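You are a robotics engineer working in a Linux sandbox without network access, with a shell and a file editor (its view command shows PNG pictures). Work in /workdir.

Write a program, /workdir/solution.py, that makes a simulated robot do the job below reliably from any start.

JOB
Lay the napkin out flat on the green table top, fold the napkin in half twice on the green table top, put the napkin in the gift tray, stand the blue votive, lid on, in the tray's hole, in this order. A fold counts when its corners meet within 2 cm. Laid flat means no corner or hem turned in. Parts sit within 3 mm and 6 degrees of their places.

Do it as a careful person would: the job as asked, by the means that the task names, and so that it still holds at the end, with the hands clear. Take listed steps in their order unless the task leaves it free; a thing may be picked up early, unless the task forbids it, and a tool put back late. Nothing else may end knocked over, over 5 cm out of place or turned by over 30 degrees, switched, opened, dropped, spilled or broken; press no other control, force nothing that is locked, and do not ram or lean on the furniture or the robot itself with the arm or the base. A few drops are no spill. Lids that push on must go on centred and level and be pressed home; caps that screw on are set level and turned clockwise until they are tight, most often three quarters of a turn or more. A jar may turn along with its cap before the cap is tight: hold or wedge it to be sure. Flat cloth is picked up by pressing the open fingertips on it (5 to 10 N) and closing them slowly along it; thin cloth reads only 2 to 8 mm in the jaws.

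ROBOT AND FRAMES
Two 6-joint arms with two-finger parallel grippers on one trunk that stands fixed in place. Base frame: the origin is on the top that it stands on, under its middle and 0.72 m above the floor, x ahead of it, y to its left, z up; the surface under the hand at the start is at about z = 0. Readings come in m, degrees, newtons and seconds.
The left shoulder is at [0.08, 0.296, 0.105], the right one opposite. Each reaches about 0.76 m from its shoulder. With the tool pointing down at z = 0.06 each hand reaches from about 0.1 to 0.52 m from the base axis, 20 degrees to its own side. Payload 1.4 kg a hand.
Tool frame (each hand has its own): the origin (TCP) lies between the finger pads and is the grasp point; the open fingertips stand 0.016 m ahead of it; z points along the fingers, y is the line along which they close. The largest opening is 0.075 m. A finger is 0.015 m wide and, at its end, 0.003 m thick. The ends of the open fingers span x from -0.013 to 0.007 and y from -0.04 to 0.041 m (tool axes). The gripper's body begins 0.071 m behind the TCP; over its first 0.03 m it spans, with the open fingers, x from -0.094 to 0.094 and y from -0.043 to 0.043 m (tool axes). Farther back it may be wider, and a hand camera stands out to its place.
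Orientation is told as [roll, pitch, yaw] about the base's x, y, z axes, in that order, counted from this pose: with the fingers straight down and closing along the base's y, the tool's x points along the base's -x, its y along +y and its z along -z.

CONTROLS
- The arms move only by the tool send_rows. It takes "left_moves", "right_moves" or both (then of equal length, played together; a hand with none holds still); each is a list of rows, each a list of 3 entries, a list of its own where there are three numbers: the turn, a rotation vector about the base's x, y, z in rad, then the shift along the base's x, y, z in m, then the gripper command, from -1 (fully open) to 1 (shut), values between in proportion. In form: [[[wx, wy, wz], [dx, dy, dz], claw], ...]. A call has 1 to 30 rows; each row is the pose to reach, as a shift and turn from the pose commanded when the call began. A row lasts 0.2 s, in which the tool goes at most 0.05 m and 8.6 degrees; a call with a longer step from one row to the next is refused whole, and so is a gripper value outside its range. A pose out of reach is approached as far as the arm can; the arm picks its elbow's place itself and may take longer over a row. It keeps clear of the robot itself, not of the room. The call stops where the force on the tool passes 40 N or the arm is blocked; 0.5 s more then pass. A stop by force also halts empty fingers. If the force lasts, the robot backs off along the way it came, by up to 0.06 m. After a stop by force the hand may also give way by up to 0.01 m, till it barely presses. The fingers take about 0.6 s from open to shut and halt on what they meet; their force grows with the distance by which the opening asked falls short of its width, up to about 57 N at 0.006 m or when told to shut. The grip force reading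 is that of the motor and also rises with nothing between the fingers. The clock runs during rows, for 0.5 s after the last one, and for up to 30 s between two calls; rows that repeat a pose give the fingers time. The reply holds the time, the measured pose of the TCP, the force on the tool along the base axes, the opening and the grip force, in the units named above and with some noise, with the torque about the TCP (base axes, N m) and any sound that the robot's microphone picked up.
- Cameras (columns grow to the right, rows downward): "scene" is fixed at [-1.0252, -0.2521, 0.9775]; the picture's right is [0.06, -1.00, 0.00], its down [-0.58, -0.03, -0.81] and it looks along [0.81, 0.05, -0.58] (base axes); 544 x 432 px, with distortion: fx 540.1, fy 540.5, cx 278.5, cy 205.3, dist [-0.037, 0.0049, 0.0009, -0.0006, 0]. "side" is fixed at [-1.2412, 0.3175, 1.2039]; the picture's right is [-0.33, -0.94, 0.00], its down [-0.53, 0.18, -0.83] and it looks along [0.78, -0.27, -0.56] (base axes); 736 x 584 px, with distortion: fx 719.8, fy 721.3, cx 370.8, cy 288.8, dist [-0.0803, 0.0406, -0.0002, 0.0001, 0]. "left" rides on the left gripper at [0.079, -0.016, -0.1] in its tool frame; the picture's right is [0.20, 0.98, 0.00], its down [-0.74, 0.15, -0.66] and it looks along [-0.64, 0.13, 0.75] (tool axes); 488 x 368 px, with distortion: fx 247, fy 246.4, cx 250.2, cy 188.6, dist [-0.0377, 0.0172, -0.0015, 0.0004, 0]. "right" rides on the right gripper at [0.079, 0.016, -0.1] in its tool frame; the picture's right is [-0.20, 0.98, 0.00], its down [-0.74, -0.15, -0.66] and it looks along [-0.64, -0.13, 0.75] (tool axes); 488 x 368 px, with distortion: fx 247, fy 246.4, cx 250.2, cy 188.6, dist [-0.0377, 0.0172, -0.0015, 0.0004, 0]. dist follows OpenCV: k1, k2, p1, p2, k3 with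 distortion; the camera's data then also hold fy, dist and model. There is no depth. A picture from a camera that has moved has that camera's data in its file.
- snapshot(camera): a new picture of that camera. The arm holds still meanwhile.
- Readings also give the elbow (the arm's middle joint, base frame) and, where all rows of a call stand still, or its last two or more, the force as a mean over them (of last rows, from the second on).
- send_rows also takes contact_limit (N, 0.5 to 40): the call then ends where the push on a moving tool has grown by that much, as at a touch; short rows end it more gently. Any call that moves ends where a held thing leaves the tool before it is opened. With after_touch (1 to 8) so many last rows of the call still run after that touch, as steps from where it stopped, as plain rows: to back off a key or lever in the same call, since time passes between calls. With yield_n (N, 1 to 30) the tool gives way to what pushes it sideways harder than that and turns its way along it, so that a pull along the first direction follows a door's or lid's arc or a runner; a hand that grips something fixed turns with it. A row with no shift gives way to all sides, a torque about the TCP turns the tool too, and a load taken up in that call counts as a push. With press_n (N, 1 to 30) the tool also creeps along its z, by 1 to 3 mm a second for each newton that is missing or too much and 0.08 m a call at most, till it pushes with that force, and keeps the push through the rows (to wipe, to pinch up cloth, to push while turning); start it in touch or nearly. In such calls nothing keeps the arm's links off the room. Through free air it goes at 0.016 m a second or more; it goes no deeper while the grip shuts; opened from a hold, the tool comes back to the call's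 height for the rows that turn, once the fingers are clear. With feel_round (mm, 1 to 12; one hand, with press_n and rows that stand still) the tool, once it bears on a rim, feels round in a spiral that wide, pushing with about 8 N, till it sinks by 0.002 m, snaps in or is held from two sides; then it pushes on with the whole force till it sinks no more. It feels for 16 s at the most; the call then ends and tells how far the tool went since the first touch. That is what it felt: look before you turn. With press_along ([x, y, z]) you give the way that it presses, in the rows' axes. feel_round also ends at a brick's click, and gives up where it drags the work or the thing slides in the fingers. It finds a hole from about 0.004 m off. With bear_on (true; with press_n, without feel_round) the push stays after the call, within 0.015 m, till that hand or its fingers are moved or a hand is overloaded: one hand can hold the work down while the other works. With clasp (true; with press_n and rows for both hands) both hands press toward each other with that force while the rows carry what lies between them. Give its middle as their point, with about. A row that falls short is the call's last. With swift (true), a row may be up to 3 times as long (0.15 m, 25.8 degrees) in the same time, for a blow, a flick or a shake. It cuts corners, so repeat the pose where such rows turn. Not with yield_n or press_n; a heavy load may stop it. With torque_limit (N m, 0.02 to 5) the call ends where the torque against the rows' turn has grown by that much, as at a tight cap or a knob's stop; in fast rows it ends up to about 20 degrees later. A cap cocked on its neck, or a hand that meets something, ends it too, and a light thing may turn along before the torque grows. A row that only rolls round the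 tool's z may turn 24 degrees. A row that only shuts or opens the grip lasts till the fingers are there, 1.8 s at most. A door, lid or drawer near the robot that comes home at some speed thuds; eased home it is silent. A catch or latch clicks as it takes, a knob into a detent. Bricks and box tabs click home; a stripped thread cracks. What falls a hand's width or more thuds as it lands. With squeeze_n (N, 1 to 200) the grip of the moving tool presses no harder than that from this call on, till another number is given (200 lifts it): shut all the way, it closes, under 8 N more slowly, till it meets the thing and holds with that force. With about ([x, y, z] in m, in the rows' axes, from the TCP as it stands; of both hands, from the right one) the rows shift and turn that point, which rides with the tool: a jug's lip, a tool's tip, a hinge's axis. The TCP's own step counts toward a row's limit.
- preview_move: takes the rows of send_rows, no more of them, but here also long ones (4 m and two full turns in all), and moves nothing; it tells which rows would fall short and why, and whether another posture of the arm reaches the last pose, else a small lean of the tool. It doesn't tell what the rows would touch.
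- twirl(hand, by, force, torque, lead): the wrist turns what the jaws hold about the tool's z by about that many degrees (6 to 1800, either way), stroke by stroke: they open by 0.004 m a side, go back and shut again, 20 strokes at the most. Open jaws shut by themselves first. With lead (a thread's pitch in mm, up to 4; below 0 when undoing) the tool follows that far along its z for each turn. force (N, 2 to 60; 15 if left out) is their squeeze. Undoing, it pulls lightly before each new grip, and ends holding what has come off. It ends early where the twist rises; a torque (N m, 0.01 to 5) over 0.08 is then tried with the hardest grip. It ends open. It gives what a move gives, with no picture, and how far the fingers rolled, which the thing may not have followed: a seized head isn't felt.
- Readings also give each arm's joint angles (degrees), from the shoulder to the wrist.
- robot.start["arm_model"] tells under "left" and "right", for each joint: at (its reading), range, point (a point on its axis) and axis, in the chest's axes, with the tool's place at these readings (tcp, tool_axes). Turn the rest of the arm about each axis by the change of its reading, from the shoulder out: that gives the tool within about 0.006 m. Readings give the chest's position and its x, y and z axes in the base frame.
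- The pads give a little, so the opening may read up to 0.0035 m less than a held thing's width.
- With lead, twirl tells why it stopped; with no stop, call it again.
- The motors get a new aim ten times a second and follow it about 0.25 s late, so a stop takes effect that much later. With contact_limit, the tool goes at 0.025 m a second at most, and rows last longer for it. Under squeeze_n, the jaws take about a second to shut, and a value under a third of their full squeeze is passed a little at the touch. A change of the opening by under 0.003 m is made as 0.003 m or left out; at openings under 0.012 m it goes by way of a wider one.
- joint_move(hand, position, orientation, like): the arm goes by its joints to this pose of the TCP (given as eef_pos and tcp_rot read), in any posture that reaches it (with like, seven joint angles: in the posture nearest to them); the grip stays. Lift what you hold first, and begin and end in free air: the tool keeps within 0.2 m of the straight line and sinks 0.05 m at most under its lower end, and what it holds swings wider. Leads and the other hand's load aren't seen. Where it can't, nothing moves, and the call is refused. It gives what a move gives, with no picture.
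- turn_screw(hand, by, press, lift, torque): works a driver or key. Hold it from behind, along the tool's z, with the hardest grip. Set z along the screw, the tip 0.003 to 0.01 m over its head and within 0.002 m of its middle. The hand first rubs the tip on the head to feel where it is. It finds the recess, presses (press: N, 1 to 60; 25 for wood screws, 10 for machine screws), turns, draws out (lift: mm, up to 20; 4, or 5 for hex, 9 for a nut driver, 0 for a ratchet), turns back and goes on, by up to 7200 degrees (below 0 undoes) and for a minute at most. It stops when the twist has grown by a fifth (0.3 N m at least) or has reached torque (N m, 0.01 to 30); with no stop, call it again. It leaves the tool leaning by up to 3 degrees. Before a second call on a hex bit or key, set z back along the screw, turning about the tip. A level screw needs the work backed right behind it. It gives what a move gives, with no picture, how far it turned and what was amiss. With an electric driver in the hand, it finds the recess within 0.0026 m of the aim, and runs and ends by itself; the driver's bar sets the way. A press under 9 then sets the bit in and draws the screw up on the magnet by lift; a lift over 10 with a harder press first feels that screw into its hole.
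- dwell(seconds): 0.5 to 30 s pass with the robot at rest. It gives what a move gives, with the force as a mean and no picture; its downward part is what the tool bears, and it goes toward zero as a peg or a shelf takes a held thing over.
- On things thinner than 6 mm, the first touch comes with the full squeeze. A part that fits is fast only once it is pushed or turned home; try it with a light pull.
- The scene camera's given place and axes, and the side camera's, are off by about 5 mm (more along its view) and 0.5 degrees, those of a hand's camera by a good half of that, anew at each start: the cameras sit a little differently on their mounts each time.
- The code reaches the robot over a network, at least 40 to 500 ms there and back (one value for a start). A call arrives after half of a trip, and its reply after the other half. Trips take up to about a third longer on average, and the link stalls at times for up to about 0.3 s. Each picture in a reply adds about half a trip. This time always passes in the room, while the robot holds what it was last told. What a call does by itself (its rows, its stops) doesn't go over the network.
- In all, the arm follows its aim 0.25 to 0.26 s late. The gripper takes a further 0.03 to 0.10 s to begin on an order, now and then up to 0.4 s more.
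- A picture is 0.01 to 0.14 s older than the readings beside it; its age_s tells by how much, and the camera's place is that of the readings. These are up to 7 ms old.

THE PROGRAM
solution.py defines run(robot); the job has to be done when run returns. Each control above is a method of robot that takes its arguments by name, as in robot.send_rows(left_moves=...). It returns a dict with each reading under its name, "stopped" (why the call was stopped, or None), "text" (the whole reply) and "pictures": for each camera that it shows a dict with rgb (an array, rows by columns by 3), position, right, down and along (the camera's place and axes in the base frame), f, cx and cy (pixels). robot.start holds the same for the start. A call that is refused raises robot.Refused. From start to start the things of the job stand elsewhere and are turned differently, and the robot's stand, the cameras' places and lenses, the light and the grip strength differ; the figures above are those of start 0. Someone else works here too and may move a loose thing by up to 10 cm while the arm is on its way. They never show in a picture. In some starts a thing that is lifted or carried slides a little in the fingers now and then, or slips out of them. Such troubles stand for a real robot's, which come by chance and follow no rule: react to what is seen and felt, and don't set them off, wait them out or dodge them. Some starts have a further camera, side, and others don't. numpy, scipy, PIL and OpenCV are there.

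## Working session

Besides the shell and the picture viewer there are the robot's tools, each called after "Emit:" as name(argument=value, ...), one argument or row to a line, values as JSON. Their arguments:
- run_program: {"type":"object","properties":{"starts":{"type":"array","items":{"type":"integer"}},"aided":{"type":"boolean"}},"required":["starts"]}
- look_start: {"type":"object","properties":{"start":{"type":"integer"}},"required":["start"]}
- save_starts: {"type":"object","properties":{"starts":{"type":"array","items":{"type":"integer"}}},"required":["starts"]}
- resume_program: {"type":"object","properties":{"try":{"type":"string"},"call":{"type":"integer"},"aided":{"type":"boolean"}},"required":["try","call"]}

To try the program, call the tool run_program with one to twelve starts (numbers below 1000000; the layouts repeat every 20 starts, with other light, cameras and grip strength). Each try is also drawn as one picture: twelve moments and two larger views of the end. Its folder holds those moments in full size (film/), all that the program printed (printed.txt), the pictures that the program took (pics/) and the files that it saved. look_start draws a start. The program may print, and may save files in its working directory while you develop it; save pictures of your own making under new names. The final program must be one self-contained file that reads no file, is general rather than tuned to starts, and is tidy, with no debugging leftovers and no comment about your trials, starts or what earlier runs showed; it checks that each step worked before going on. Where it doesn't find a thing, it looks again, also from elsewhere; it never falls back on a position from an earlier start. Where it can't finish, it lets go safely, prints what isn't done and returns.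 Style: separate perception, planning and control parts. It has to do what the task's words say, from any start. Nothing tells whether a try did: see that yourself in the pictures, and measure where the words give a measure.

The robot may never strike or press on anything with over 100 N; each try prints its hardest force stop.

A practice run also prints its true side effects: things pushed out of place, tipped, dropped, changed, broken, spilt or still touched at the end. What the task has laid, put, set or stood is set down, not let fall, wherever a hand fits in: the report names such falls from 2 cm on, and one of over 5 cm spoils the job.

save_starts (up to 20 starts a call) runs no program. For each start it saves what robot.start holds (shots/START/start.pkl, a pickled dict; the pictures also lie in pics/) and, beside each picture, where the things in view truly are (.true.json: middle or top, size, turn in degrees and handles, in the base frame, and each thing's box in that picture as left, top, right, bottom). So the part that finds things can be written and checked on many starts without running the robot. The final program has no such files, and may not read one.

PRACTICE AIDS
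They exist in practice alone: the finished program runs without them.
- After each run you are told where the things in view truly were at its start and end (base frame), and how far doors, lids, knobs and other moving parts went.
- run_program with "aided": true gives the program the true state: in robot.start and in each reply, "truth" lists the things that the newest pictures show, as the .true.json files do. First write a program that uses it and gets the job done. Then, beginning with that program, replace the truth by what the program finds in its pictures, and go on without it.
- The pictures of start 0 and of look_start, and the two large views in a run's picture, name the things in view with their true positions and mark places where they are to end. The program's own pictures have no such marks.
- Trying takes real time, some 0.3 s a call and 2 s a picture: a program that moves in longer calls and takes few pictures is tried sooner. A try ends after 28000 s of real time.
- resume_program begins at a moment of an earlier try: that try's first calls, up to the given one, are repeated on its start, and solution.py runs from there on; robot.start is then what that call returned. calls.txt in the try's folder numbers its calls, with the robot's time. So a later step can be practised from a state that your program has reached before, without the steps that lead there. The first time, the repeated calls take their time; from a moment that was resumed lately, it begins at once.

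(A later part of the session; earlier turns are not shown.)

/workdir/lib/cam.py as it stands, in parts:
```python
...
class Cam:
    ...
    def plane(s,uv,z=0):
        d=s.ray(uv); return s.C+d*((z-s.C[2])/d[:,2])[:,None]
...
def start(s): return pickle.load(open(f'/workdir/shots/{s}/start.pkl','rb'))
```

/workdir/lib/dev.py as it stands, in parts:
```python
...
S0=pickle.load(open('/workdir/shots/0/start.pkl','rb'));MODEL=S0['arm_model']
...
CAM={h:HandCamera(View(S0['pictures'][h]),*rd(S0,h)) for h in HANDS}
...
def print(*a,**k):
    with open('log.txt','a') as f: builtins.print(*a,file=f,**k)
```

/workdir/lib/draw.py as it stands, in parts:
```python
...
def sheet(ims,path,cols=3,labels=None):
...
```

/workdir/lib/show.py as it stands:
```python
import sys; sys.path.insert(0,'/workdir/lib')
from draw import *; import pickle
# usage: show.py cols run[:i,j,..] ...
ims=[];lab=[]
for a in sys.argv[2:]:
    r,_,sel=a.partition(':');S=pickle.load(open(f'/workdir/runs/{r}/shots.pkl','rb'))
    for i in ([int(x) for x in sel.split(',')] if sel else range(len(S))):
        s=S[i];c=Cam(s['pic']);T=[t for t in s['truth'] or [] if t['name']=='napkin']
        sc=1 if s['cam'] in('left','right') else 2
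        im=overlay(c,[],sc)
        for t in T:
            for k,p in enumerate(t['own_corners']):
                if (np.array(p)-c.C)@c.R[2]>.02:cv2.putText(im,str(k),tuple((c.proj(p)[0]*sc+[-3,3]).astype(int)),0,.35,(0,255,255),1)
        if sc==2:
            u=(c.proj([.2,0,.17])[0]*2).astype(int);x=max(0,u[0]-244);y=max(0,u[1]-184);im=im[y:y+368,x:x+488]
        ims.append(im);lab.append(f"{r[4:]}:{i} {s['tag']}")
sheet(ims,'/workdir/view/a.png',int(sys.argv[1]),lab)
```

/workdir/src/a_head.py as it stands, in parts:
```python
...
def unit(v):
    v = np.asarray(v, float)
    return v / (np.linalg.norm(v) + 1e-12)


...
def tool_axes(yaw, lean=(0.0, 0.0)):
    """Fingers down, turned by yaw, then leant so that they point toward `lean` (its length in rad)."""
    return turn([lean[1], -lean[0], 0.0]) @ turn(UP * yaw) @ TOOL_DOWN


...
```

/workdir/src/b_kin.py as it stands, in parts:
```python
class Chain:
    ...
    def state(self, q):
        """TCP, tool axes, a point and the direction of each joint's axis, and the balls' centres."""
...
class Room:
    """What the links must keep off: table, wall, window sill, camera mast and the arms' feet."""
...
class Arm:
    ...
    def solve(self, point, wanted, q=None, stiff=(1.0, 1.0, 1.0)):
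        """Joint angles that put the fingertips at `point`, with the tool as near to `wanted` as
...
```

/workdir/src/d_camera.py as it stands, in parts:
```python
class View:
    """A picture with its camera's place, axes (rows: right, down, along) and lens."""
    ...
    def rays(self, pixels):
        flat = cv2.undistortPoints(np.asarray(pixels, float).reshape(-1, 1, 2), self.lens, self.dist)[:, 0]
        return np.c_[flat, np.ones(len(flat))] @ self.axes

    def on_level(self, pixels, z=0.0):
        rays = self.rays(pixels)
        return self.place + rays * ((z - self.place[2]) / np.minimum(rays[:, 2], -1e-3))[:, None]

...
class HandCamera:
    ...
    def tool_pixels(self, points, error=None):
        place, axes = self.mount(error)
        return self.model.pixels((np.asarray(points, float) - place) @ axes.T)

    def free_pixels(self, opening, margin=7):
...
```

View /workdir/runs/008_start0/film.png

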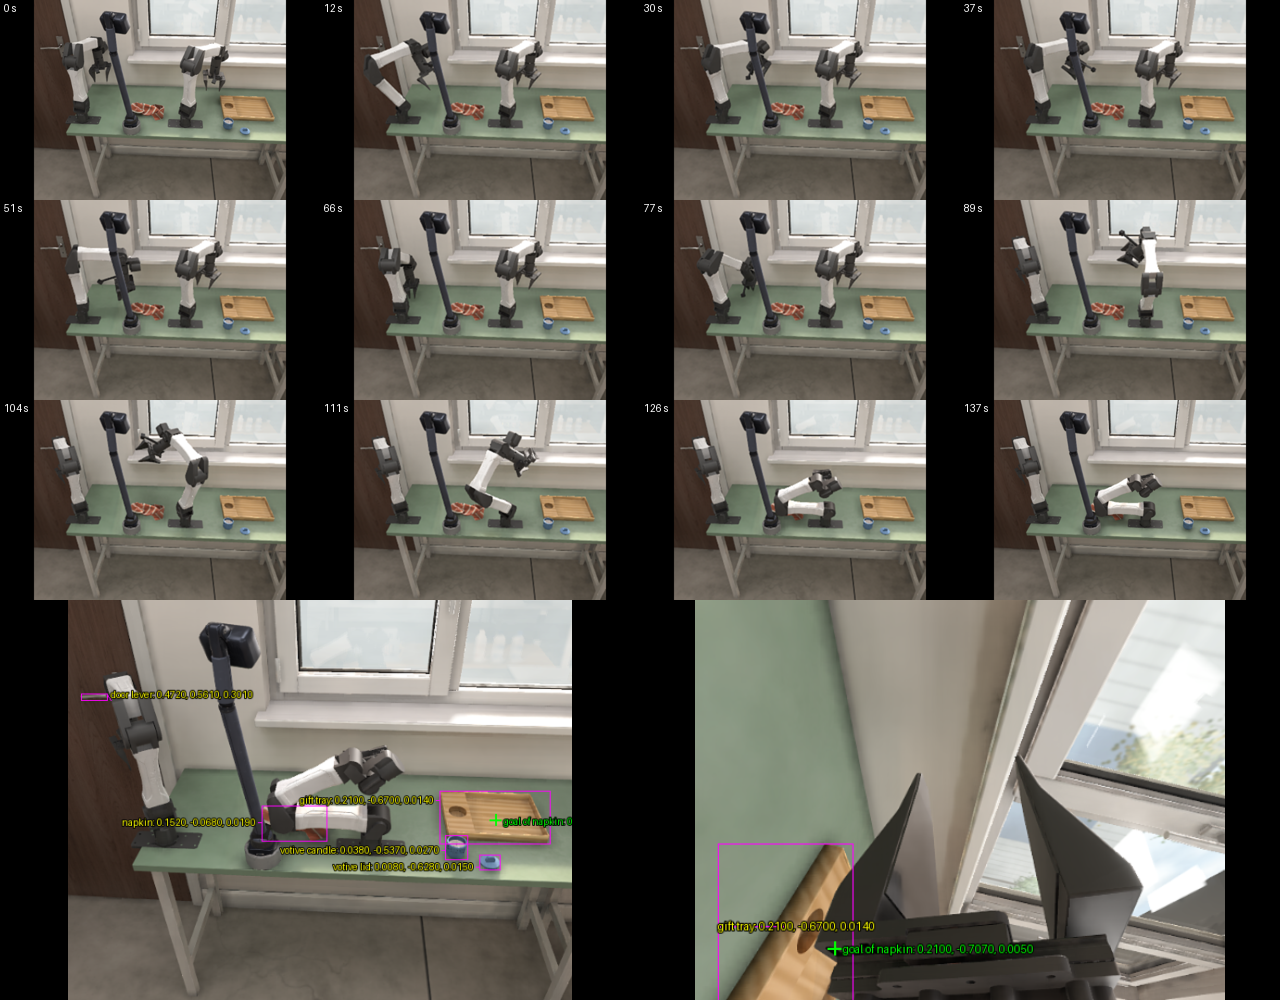

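```bash
cd /workdir
cat > /tmp/k.py <<'E'
import sys; sys.path.insert(0,'/workdir/lib')
from dev import *
import builtins; print=builtins.print
a=Arm('right',MODEL['right'],np.array(S0['chest position']))
c=a.chain
print(np.degrees(c.low),np.degrees(c.high));print(c.points);print(c.axes)
a.room=Room(1,[c.foot])
q,_=a.solve(np.array([.3,-.296,0]),tool_axes(0));print(np.degrees(q))
p,ax,pts,sp,b=c.state(q)
print(pts-[.3,-.296,0]);print(np.c_[b-[.3,-.296,0],c.ball_radius,c.ball_link])
E
python /tmp/k.py; python lib/show.py 4 008_start1:0,4,5,6,7,8,10,11,13,16,18,23
```

```text
[-148.  -88.    2.  -88.    2. -118.] [173. 118. 175.  88. 178. 118.]
[[ 0.06  -0.3    0.064]
 [ 0.076 -0.312  0.105]
 [ 0.078 -0.313  0.369]
 [ 0.282 -0.462  0.371]
 [ 0.314 -0.485  0.297]
 [ 0.282 -0.462  0.261]]
[[ 0.     0.     1.   ]
 [ 0.589  0.808  0.   ]
 [ 0.589  0.808  0.   ]
 [ 0.589  0.808  0.   ]
 [-0.808  0.589  0.   ]
 [-0.     0.    -1.   ]]
[  0.821   7.482 122.25   50.267  90.003   0.821]
[[-0.24  -0.004  0.064]
 [-0.22  -0.004  0.105]
 [-0.186 -0.003  0.367]
 [ 0.041  0.     0.256]
 [ 0.081  0.001  0.182]
 [ 0.041  0.     0.147]]
[[-0.213 -0.004  0.157  0.04   1.   ]
 [-0.205 -0.003  0.223  0.04   1.   ]
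 [-0.196 -0.003  0.288  0.04   1.   ]
 [-0.186 -0.003  0.367  0.055  1.   ]
 [-0.106 -0.002  0.328  0.045  2.   ]
 [-0.027 -0.001  0.289  0.045  2.   ]
 [ 0.041  0.     0.256  0.042  2.   ]
 [ 0.101  0.001  0.182  0.046  3.   ]
 [ 0.041  0.     0.147  0.04   4.   ]
 [ 0.017  0.05   0.071  0.025  5.   ]
 [ 0.017 -0.05   0.071  0.025  5.   ]
 [ 0.072  0.045  0.084  0.02   5.   ]
 [ 0.072 -0.045  0.084  0.02   5.   ]
 [ 0.041  0.     0.111  0.048  5.   ]
 [-0.086  0.     0.122  0.028  5.   ]
 [-0.038  0.     0.128  0.018  5.   ]]
```

View /workdir/view/a.png

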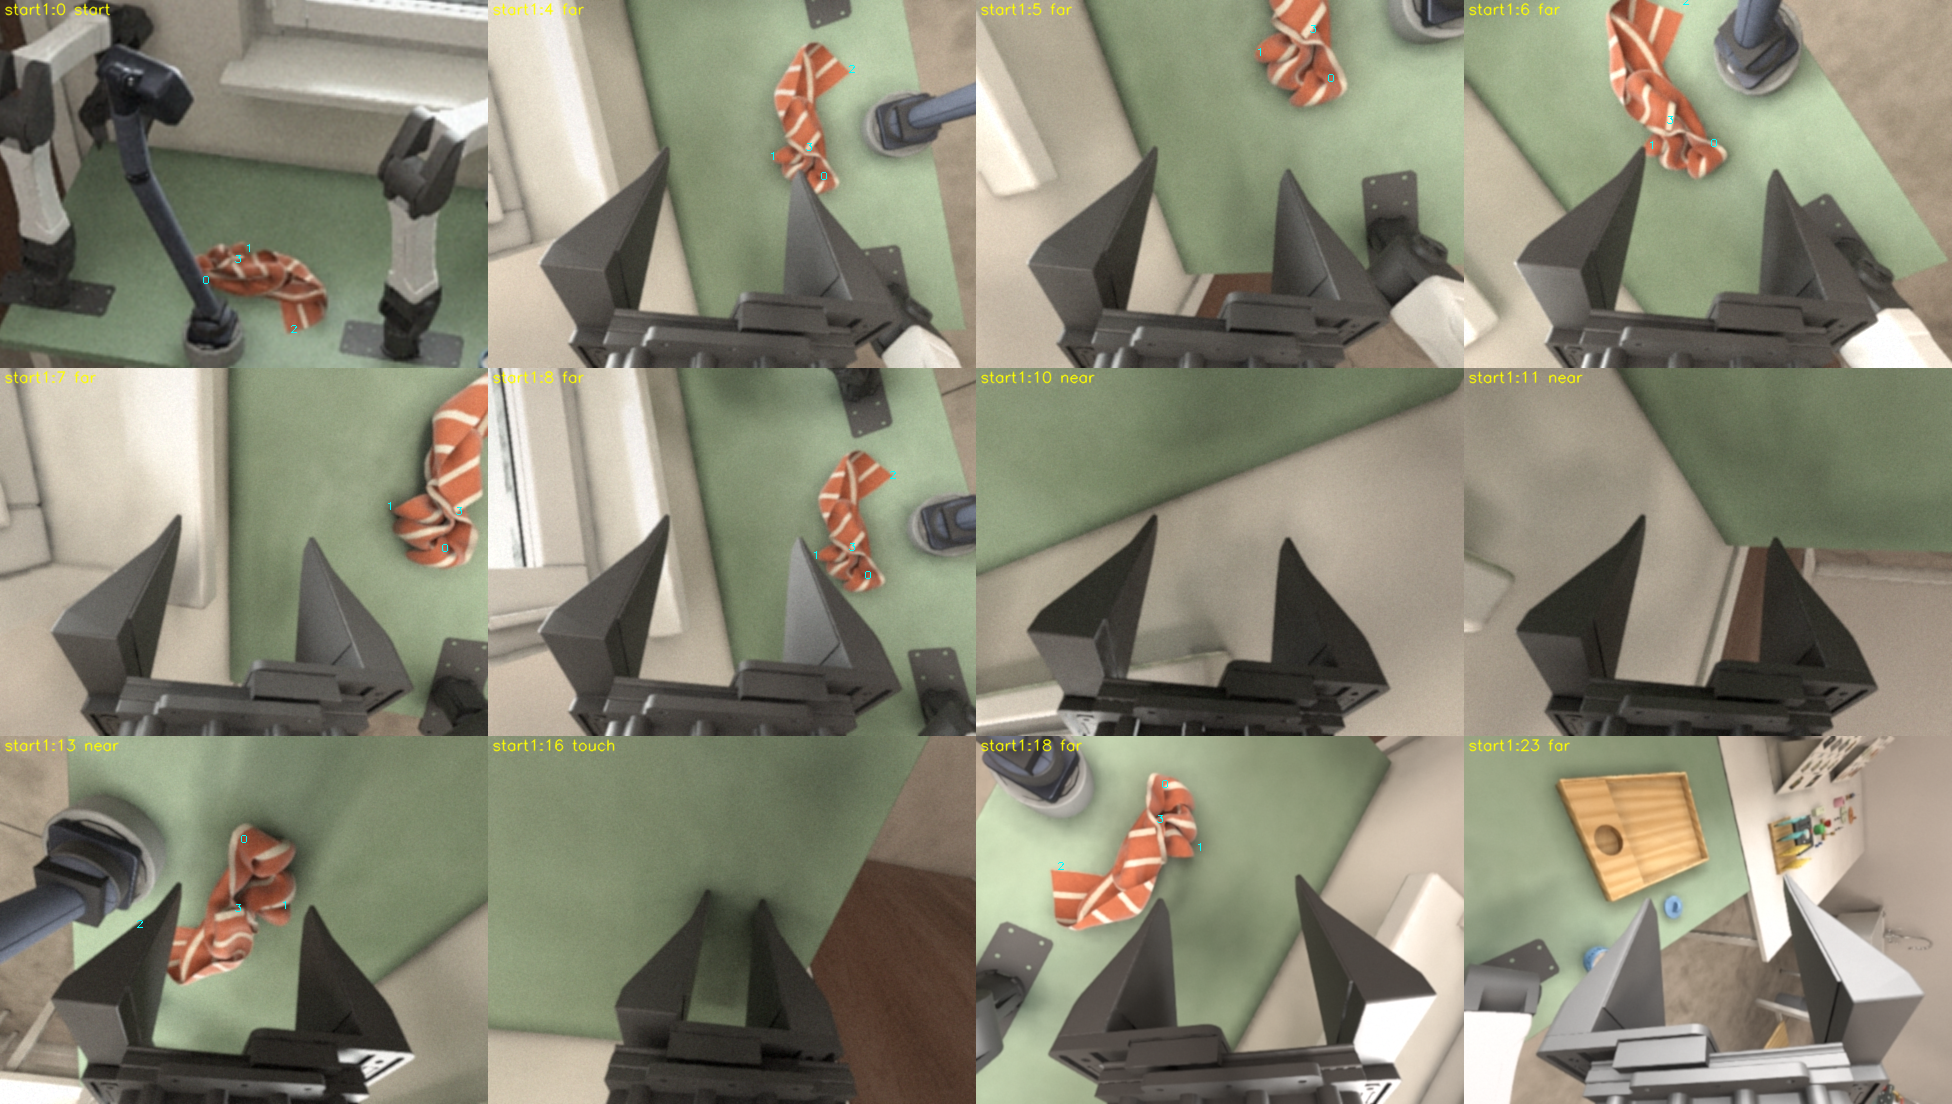

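```bash
cd /workdir; cat > src/f_colour.py <<'E'
class Colours:
    """A picture's colours, told by how they differ from the table's, which takes out the camera's cast."""

    def __init__(self, view, tint=None):
        smooth = cv2.GaussianBlur(view.rgb.astype(np.float32), (0, 0), 0.9)
        log = np.log(smooth + 6.0)
        chroma = np.dstack([log[..., 0] - log[..., 1], log[..., 2] - log[..., 1]])
        self.light = smooth[..., 1]
        sample = chroma[view.free & (self.light > 45) & (smooth.max(2) < 245)][::7]
        self.tint = self._greenest_mode(sample) if tint is None else self._settle(sample, tint)
        self.red, self.blue = np.moveaxis(chroma - self.tint, 2, 0)
        self.off_table = np.hypot(self.red, 0.6 * self.blue)
        self.table = (cv2.GaussianBlur(self.off_table, (0, 0), 0.8) < 0.085) & (self.light > 25)

    @classmethod
    def _greenest_mode(cls, sample):
        counts, a, b = np.histogram2d(*sample.T, bins=60, range=[[-0.7, 0.2]] * 2)
        a, b = np.meshgrid(a[:-1] + 0.0075, b[:-1] + 0.0075, indexing="ij")
        counts = ndimage.gaussian_filter(counts, 1.2)
        peaks = (counts == ndimage.maximum_filter(counts, 5)) & (counts > 0.06 * counts.max())
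        best = np.argmin(np.where(peaks, a + 0.5 * b, np.inf))
        return cls._settle(sample, np.array([a.flat[best], b.flat[best]]))

    @staticmethod
    def _settle(sample, tint):
        for _ in range(4):
            near = sample[np.linalg.norm(sample - tint, axis=1) < 0.05]
            if len(near) > 600:
                tint = near.mean(0)
        return tint
E
cat > /tmp/c.py <<'E'
import sys; sys.path.insert(0,'/workdir/lib')
from dev import *
import builtins,glob; print=builtins.print
exec(open('/workdir/src/f_colour.py').read())
from draw import sheet
ims=[]
for s in list(range(22))+[28,36,39,59,1000,1019,50007,999999]:
    S=pickle.load(open(f'/workdir/shots/{s}/start.pkl','rb'));o=[]
    for c in('scene','left','right'):
        v=View(S['pictures'][c]);C=Colours(v);o.append(C.tint)
        if c=='scene' and s%2==0 and s<24:
            im=v.rgb.copy();im[C.table]=(im[C.table]*.5+[0,127,127]).astype(np.uint8);ims.append(cv2.resize(im,(480,380)))
    print(s,*o)
sheet(ims,'/workdir/view/a.png',4)
E
python /tmp/c.py
```

```text
0 [-0.097 -0.17 ] [-0.135 -0.145] [-0.094 -0.151]
1 [-0.115 -0.211] [-0.075 -0.221] [-0.07  -0.209]
2 [-0.073 -0.141] [-0.077 -0.135] [-0.091 -0.101]
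3 [-0.148 -0.114] [-0.142 -0.142] [-0.149 -0.109]
4 [-0.056 -0.176] [-0.103 -0.17 ] [-0.139 -0.147]
5 [-0.125 -0.163] [-0.149 -0.169] [-0.193 -0.147]
6 [-0.141 -0.137] [-0.081 -0.138] [-0.115 -0.137]
7 [-0.16  -0.095] [-0.157 -0.105] [-0.119 -0.104]
8 [-0.023 -0.171] [-0.11  -0.104] [-0.117 -0.1  ]
9 [-0.135 -0.099] [-0.095 -0.14 ] [-0.074 -0.152]
10 [-0.173 -0.1  ] [ 0.08 -0.25] [-0.1   -0.132]
11 [-0.148 -0.02 ] [-0.1  -0.07] [-0.122 -0.078]
12 [-0.176 -0.106] [-0.162 -0.099] [-0.164 -0.127]
13 [-0.085 -0.175] [-0.112 -0.158] [-0.094 -0.168]
14 [-0.129 -0.113] [-0.139 -0.109] [-0.123 -0.124]
15 [-0.146 -0.153] [-0.151 -0.142] [-0.138 -0.15 ]
16 [-0.177 -0.113] [-0.128 -0.12 ] [-0.114 -0.127]
17 [-0.108 -0.131] [-0.145 -0.094] [-0.179 -0.104]
18 [-0.036 -0.156] [-0.052 -0.16 ] [-0.107 -0.131]
19 [-0.138 -0.164] [-0.177 -0.118] [-0.146 -0.142]
20 [-0.103 -0.163] [-0.106 -0.121] [-0.094 -0.147]
21 [-0.125 -0.202] [-0.086 -0.208] [-0.126 -0.182]
28 [-0.111 -0.14 ] [-0.066 -0.16 ] [-0.128 -0.125]
36 [-0.079 -0.199] [-0.104 -0.195] [-0.121 -0.257]
39 [-0.037 -0.202] [-0.104 -0.161] [-0.135 -0.148]
59 [-0.127 -0.142] [-0.151 -0.122] [-0.091 -0.148]
1000 [-0.085 -0.178] [-0.045 -0.207] [-0.057 -0.183]
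1019 [-0.12  -0.167] [-0.118 -0.185] [-0.19 -0.14]
50007 [-0.131 -0.11 ] [-0.184 -0.061] [-0.144 -0.081]
999999 [-0.177 -0.039] [-0.153 -0.051] [-0.152 -0.068]
```

View /workdir/view/a.png

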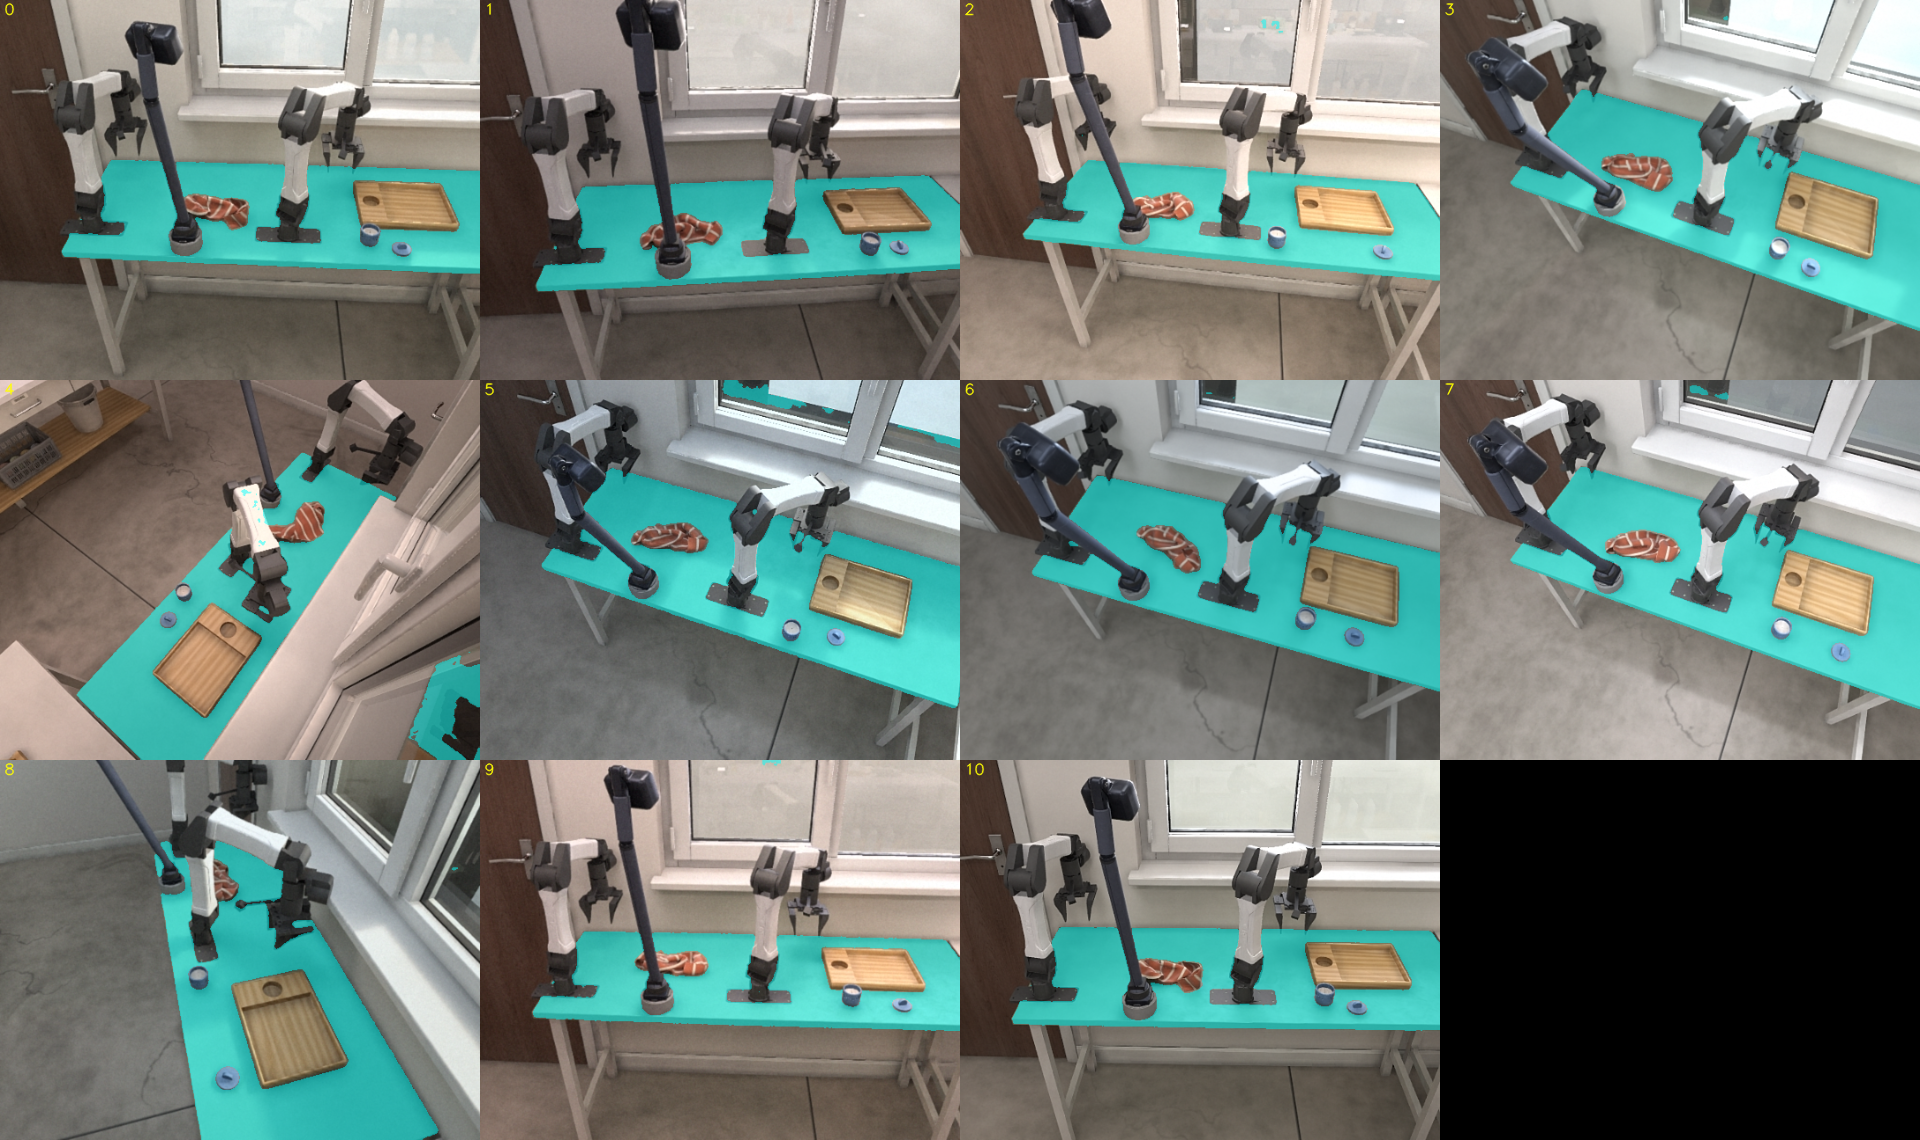

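```bash
cd /workdir; cat > src/f_colour.py <<'E'
class Colours:
    """A picture's colours, told by how they differ from the table's, which takes out the camera's cast."""

    def __init__(self, view, tint=None):
        smooth = cv2.GaussianBlur(view.rgb.astype(np.float32), (0, 0), 0.9)
        log = np.log(smooth + 6.0)
        chroma = np.dstack([log[..., 0] - log[..., 1], log[..., 2] - log[..., 1]])
        self.light = smooth[..., 1]
        sample = chroma[view.free & (self.light > 45) & (smooth.max(2) < 245)][::7]
        self.tint = self._table_tint(sample, tint)
        self.red, self.blue = np.moveaxis(chroma - self.tint, 2, 0)
        self.off_table = np.hypot(self.red, 0.6 * self.blue)
        self.table = (cv2.GaussianBlur(self.off_table, (0, 0), 0.8) < 0.085) & (self.light > 25)

    @staticmethod
    def _table_tint(sample, expected):
        """The greenest of the frequent colours, near the expected one where that is given."""
        counts, a, b = np.histogram2d(*sample.T, bins=60, range=[[-0.7, 0.2]] * 2)
        cells = np.dstack(np.meshgrid(a[:-1], b[:-1], indexing="ij")) + 0.0075
        counts = ndimage.gaussian_filter(counts, 1.2)
        peaks = (counts == ndimage.maximum_filter(counts, 5)) & (counts > max(0.06 * counts.max(), 8))
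        if expected is not None:
            peaks &= np.linalg.norm(cells - expected, axis=2) < 0.11
            if not peaks.any():
                return expected
        tint = cells[peaks][np.argmin(cells[peaks] @ [1.0, 0.5])]
        for _ in range(3):
            tint = sample[np.linalg.norm(sample - tint, axis=1) < 0.05].mean(0)
        return tint.astype(np.float32)


def sample_at(image, pixels):
    return ndimage.map_coordinates(image, np.moveaxis(pixels, -1, 0)[::-1], order=1, mode="nearest")


def largest_part(mask):
    labels, count = ndimage.label(mask)
    return labels == 1 + np.argmax(np.bincount(labels.ravel(), minlength=2)[1:]) if count else mask


def half_way(profiles, steps):
    """Where each profile crosses the level half way between its two ends."""
    first, last = profiles[:, :3].mean(1, keepdims=True), profiles[:, -3:].mean(1, keepdims=True)
    share = np.clip(((profiles - first) / (last - first + 1e-9) - 0.5) * 2.5 + 0.5, 0, 1)
    return steps[-1] + (steps[1] - steps[0]) * (0.5 - share.sum(1))


def table_borders(view, colours):
    """Straight pieces of the table's outline, as pairs of rays in the camera's axes and a length
    in pixels. Seen from above, the table lies to the left of each."""
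    mask = cv2.morphologyEx(colours.table.astype(np.uint8), cv2.MORPH_OPEN, np.ones((5, 5), np.uint8))
    usable = ndimage.binary_erosion(view.free, iterations=5)
    steps, found = np.arange(-5, 5.1, 0.5), []
    for contour in cv2.findContours(mask, cv2.RETR_EXTERNAL, cv2.CHAIN_APPROX_NONE)[0]:
        if len(contour) < 120:
            continue
        pixels = contour[:, 0].astype(float)
        flat = (view.rays(pixels) @ view.axes.T)[:, :2] * view.lens[0, 0]
        vertices = cv2.approxPolyDP(flat.astype(np.float32), 3.0, True)[:, 0]
        index = np.sort([np.argmin(np.abs(flat - v).sum(1)) for v in vertices])
        for a, b in zip(index, np.r_[index[1:], index[0] + len(pixels)]):
            piece = pixels[np.arange(a + 4, b - 3) % len(pixels)]
            piece = piece[usable[piece[:, 1].astype(int), piece[:, 0].astype(int)]]
            if len(piece) < 35:
                continue
            along = unit(piece[-1] - piece[0])
            outward = np.array([-along[1], along[0]])
            profiles = sample_at(colours.off_table, piece[:, None] + steps[:, None] * outward)
            points = (view.rays(piece + half_way(profiles, steps)[:, None] * outward) @ view.axes.T)[:, :2]
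            line = cv2.fitLine(points.astype(np.float32) * view.lens[0, 0], cv2.DIST_L1, 0, 0.01, 0.01)[:, 0]
            direction, middle = line[:2] * np.sign(line[:2] @ along), line[2:] / view.lens[0, 0]
            aside = (points - middle) @ [-direction[1], direction[0]] * view.lens[0, 0]
            if np.median(np.abs(aside)) < 0.5:
                ends = middle + np.percentile((points - middle) @ direction, [12, 88])[:, None] * direction
                found.append((np.c_[ends, np.ones(2)], len(piece)))
    return found


def table_extent(view, colours):
    """Lowest and highest x and y of the table top, as far as the picture shows it."""
    mask = ndimage.binary_opening(colours.table, iterations=2)
    joined = largest_part(ndimage.binary_dilation(mask, iterations=25)) & mask
    points = view.on_level(np.argwhere(joined)[:, ::-1])
    points = points[np.linalg.norm(points, axis=1) < 2.0]
    return np.percentile(points[:, :2], [0.1, 99.9], axis=0).T.ravel()


def fingertip_pixel(colours, expected, pointing):
    """The end of a finger that is seen against the table, near where it is expected."""
    along, across = np.meshgrid(np.arange(-22, 14, 0.5), np.arange(-16, 16.1, 0.5), indexing="ij")
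    pixels = expected + along[..., None] * pointing + across[..., None] * [-pointing[1], pointing[0]]
    behind = sample_at(colours.table.astype(np.float32), pixels) > 0.5
    if behind[along > 8].mean() < 0.97 or behind[np.abs(across) > 14].mean() < 0.6:
        return None
    light = sample_at(colours.light, pixels)
    level = np.median(light[behind])
    finger_level = np.percentile(light[along < -14], 15)
    if finger_level > 0.75 * level:
        return None
    finger = largest_part(light < (level + finger_level) / 2)
    end = along[finger].max()
    return pixels[finger & (along > end - 2.5)].mean(0) if -12 < end < 10 else None
E
cat > /tmp/c.py <<'E'
import sys; sys.path.insert(0,'/workdir/lib')
from dev import *
import builtins,glob; print=builtins.print
exec(open('/workdir/src/f_colour.py').read())
from draw import sheet
if 0:
  for s in list(range(22))+[28,36,39,59,1000,1019,50007,999999]:
    S=pickle.load(open(f'/workdir/shots/{s}/start.pkl','rb'));v=View(S['pictures']['scene']);print(s,table_extent(v,Colours(v)))
ims=[]
for r in range(8):
    S=pickle.load(open(f'/workdir/runs/008_start{r}/shots.pkl','rb'));tint=Colours(View(S[0]['pic'])).tint;tips={}
    for i,s in enumerate(S):
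        h=s['cam']
        if h not in HANDS: continue
        v=View(s['pic']);op=s['state'][h+'_opening'];v.free=CAM[h].free_pixels(op);C=Colours(v,tint)
        B=table_borders(v,C);im=v.rgb.copy();im[~v.free]//=2
        for e,n in B:
            u=v.pixels(e).astype(int);cv2.arrowedLine(im,tuple(u[0]),tuple(u[1]),(255,255,0),1,tipLength=.05)
        for sd in(-1,1):
            e=CAM[h].tool_pixels([[.003,sd*(op/2+.0015),.016],[.0,sd*(op/2+.008),-.01]]);t=fingertip_pixel(C,e[0],unit(e[0]-e[1]))
            if t is not None: cv2.circle(im,tuple(t.astype(int)),3,(255,0,0));tips.setdefault((h,sd,op>.05),[]).append(t-e[0])
        if r in(0,2) and i%5==0:ims.append(im)
    print(r,*[f'{k[0][0]}{k[1]}{"O" if k[2] else "c"} {np.median(t,0).round(1)}±{np.std(t,0).max():.1f}n{len(t)}' for k,t in sorted(tips.items())])
sheet(ims,'/workdir/view/a.png',4)
E
sed -i 's/^if 0:/if 1:/' /tmp/c.py; python /tmp/c.py
```

```text
0 [-0.066  0.457 -1.005  0.346]
1 [-0.073  0.432 -0.991  0.371]
2 [-0.063  0.45  -0.977  0.37 ]
3 [-0.052  0.448 -0.991  0.356]
4 [-0.076  0.437 -1.01   0.347]
5 [-0.065  0.454 -0.996  0.358]
6 [-0.062  0.443 -0.972  0.365]
7 [-0.078  0.431 -0.996  0.363]
8 [-0.055  0.417 -1.019  0.339]
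9 [-0.054  0.464 -0.971  0.37 ]
10 [-0.057  0.453 -0.991  0.378]
11 [-0.064  0.448 -0.986  0.369]
12 [-0.051  0.465 -0.968  0.37 ]
13 [-0.07   0.46  -1.001  0.36 ]
14 [-0.066  0.434 -0.974  0.364]
15 [-0.071  0.588 -0.983  0.362]
16 [-0.049  0.447 -0.996  0.363]
17 [-0.073  0.441 -0.976  0.383]
18 [-0.066  0.475 -1.011  0.371]
19 [-0.057  0.45  -0.401  0.963]
20 [-0.067  0.466 -0.999  0.373]
21 [-0.072  0.438 -1.003  0.356]
28 [-0.051  0.468 -0.964  0.374]
36 [-0.056  0.464 -1.002  0.37 ]
39 [-0.061  0.455 -0.4    0.93 ]
59 [-0.059  0.454 -0.395  0.909]
1000 [-0.044  0.405 -1.     0.376]
1019 [-0.068  0.444 -0.385  0.905]
50007 [-0.061  0.444 -0.974  0.355]
999999 [-0.065  0.44  -0.413  0.907]
0 l-1c [-3.2 -5.4]±0.9n2 l-1O [-4.  -5.5]±0.2n6 l1c [-3.9 -4.9]±0.4n2 l1O [-3.7 -4. ]±0.1n9 r-1O [ 0.3 -4.1]±0.5n2 r1O [ 0.7 -4.9]±0.2n3
1 l-1c [-0.6  2.8]±2.2n2 l-1O [-2.3  2.3]±5.2n6 l1c [-5.8  1.6]±0.2n2 l1O [-6.4  2. ]±0.9n9 r-1c [ 0.6 -4.7]±0.3n2 r-1O [ 0.5 -4.6]±0.8n5 r1c [ 0. -5.]±0.4n2 r1O [ 0.8 -4.9]±0.3n6
2 l-1c [ 0.9 -2.4]±0.5n2 l-1O [-0.5 -2. ]±0.1n5 l1c [ 0.8 -1.6]±0.2n2 l1O [ 1.9 -0.8]±1.3n9 r-1c [-1.9 -5. ]±0.3n2 r-1O [-1.9 -4.7]±0.5n7 r1c [-2.7 -6. ]±0.3n2 r1O [-2.6 -5.7]±0.3n5
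3 l-1c [ 1.6 -4.4]±0.3n2 l-1O [-0.6 -4.7]±0.1n6 l1c [ 2.7 -3.4]±0.2n2 l1O [ 3.8 -2.9]±0.0n8 r-1c [ 1.2 -7.6]±0.3n2 r-1O [ 1.9 -6.9]±0.2n6 r1c [-0.4 -8.3]±0.5n2 r1O [-0.7 -8.1]±0.2n6
4 l-1c [8.6 1.6]±1.8n2 l-1O [5.3 1.6]±0.2n4 l1c [7.2 1.8]±0.3n2 l1O [8.1 2.6]±1.0n9 r-1c [-3.2 -8.4]±0.4n2 r-1O [-4.1 -8.2]±0.1n7 r1O [ -0.8 -10.2]±0.1n5
5 l-1c [ 7.1 -3.8]±2.1n2 l-1O [ 3.7 -5. ]±0.4n6 l1c [ 5.6 -3.8]±0.2n2 l1O [ 6.3 -3.2]±0.3n6 r-1c [-3.1 -4.5]±0.2n2 r-1O [-3.9 -4.1]±0.9n4 r1c [-1.7 -5.2]±0.4n2 r1O [-0.3 -5. ]±1.6n7
6 l-1c [ 3.7 -2.2]±1.5n2 l-1O [ 1.6 -2.8]±1.3n5 l1c [ 1.5 -2.6]±0.3n2 l1O [ 1.9 -2. ]±0.2n8 r-1c [ 2.8 -3. ]±0.0n1 r-1O [ 2.7 -3. ]±0.8n5 r1c [ 3.3 -3.5]±0.0n1 r1O [ 3.4 -3.3]±0.7n5
7 l-1c [-0.3 -2. ]±0.5n2 l-1O [-1.5 -1.6]±0.1n2 l1c [-1.3 -0.5]±1.1n2 l1O [0.3 0.1]±0.1n8 r-1c [-1.4  2.4]±0.0n1 r-1O [0.  2.6]±0.2n4 r1c [-4.5  2.9]±0.0n1 r1O [-6.1  3.3]±2.0n7
```

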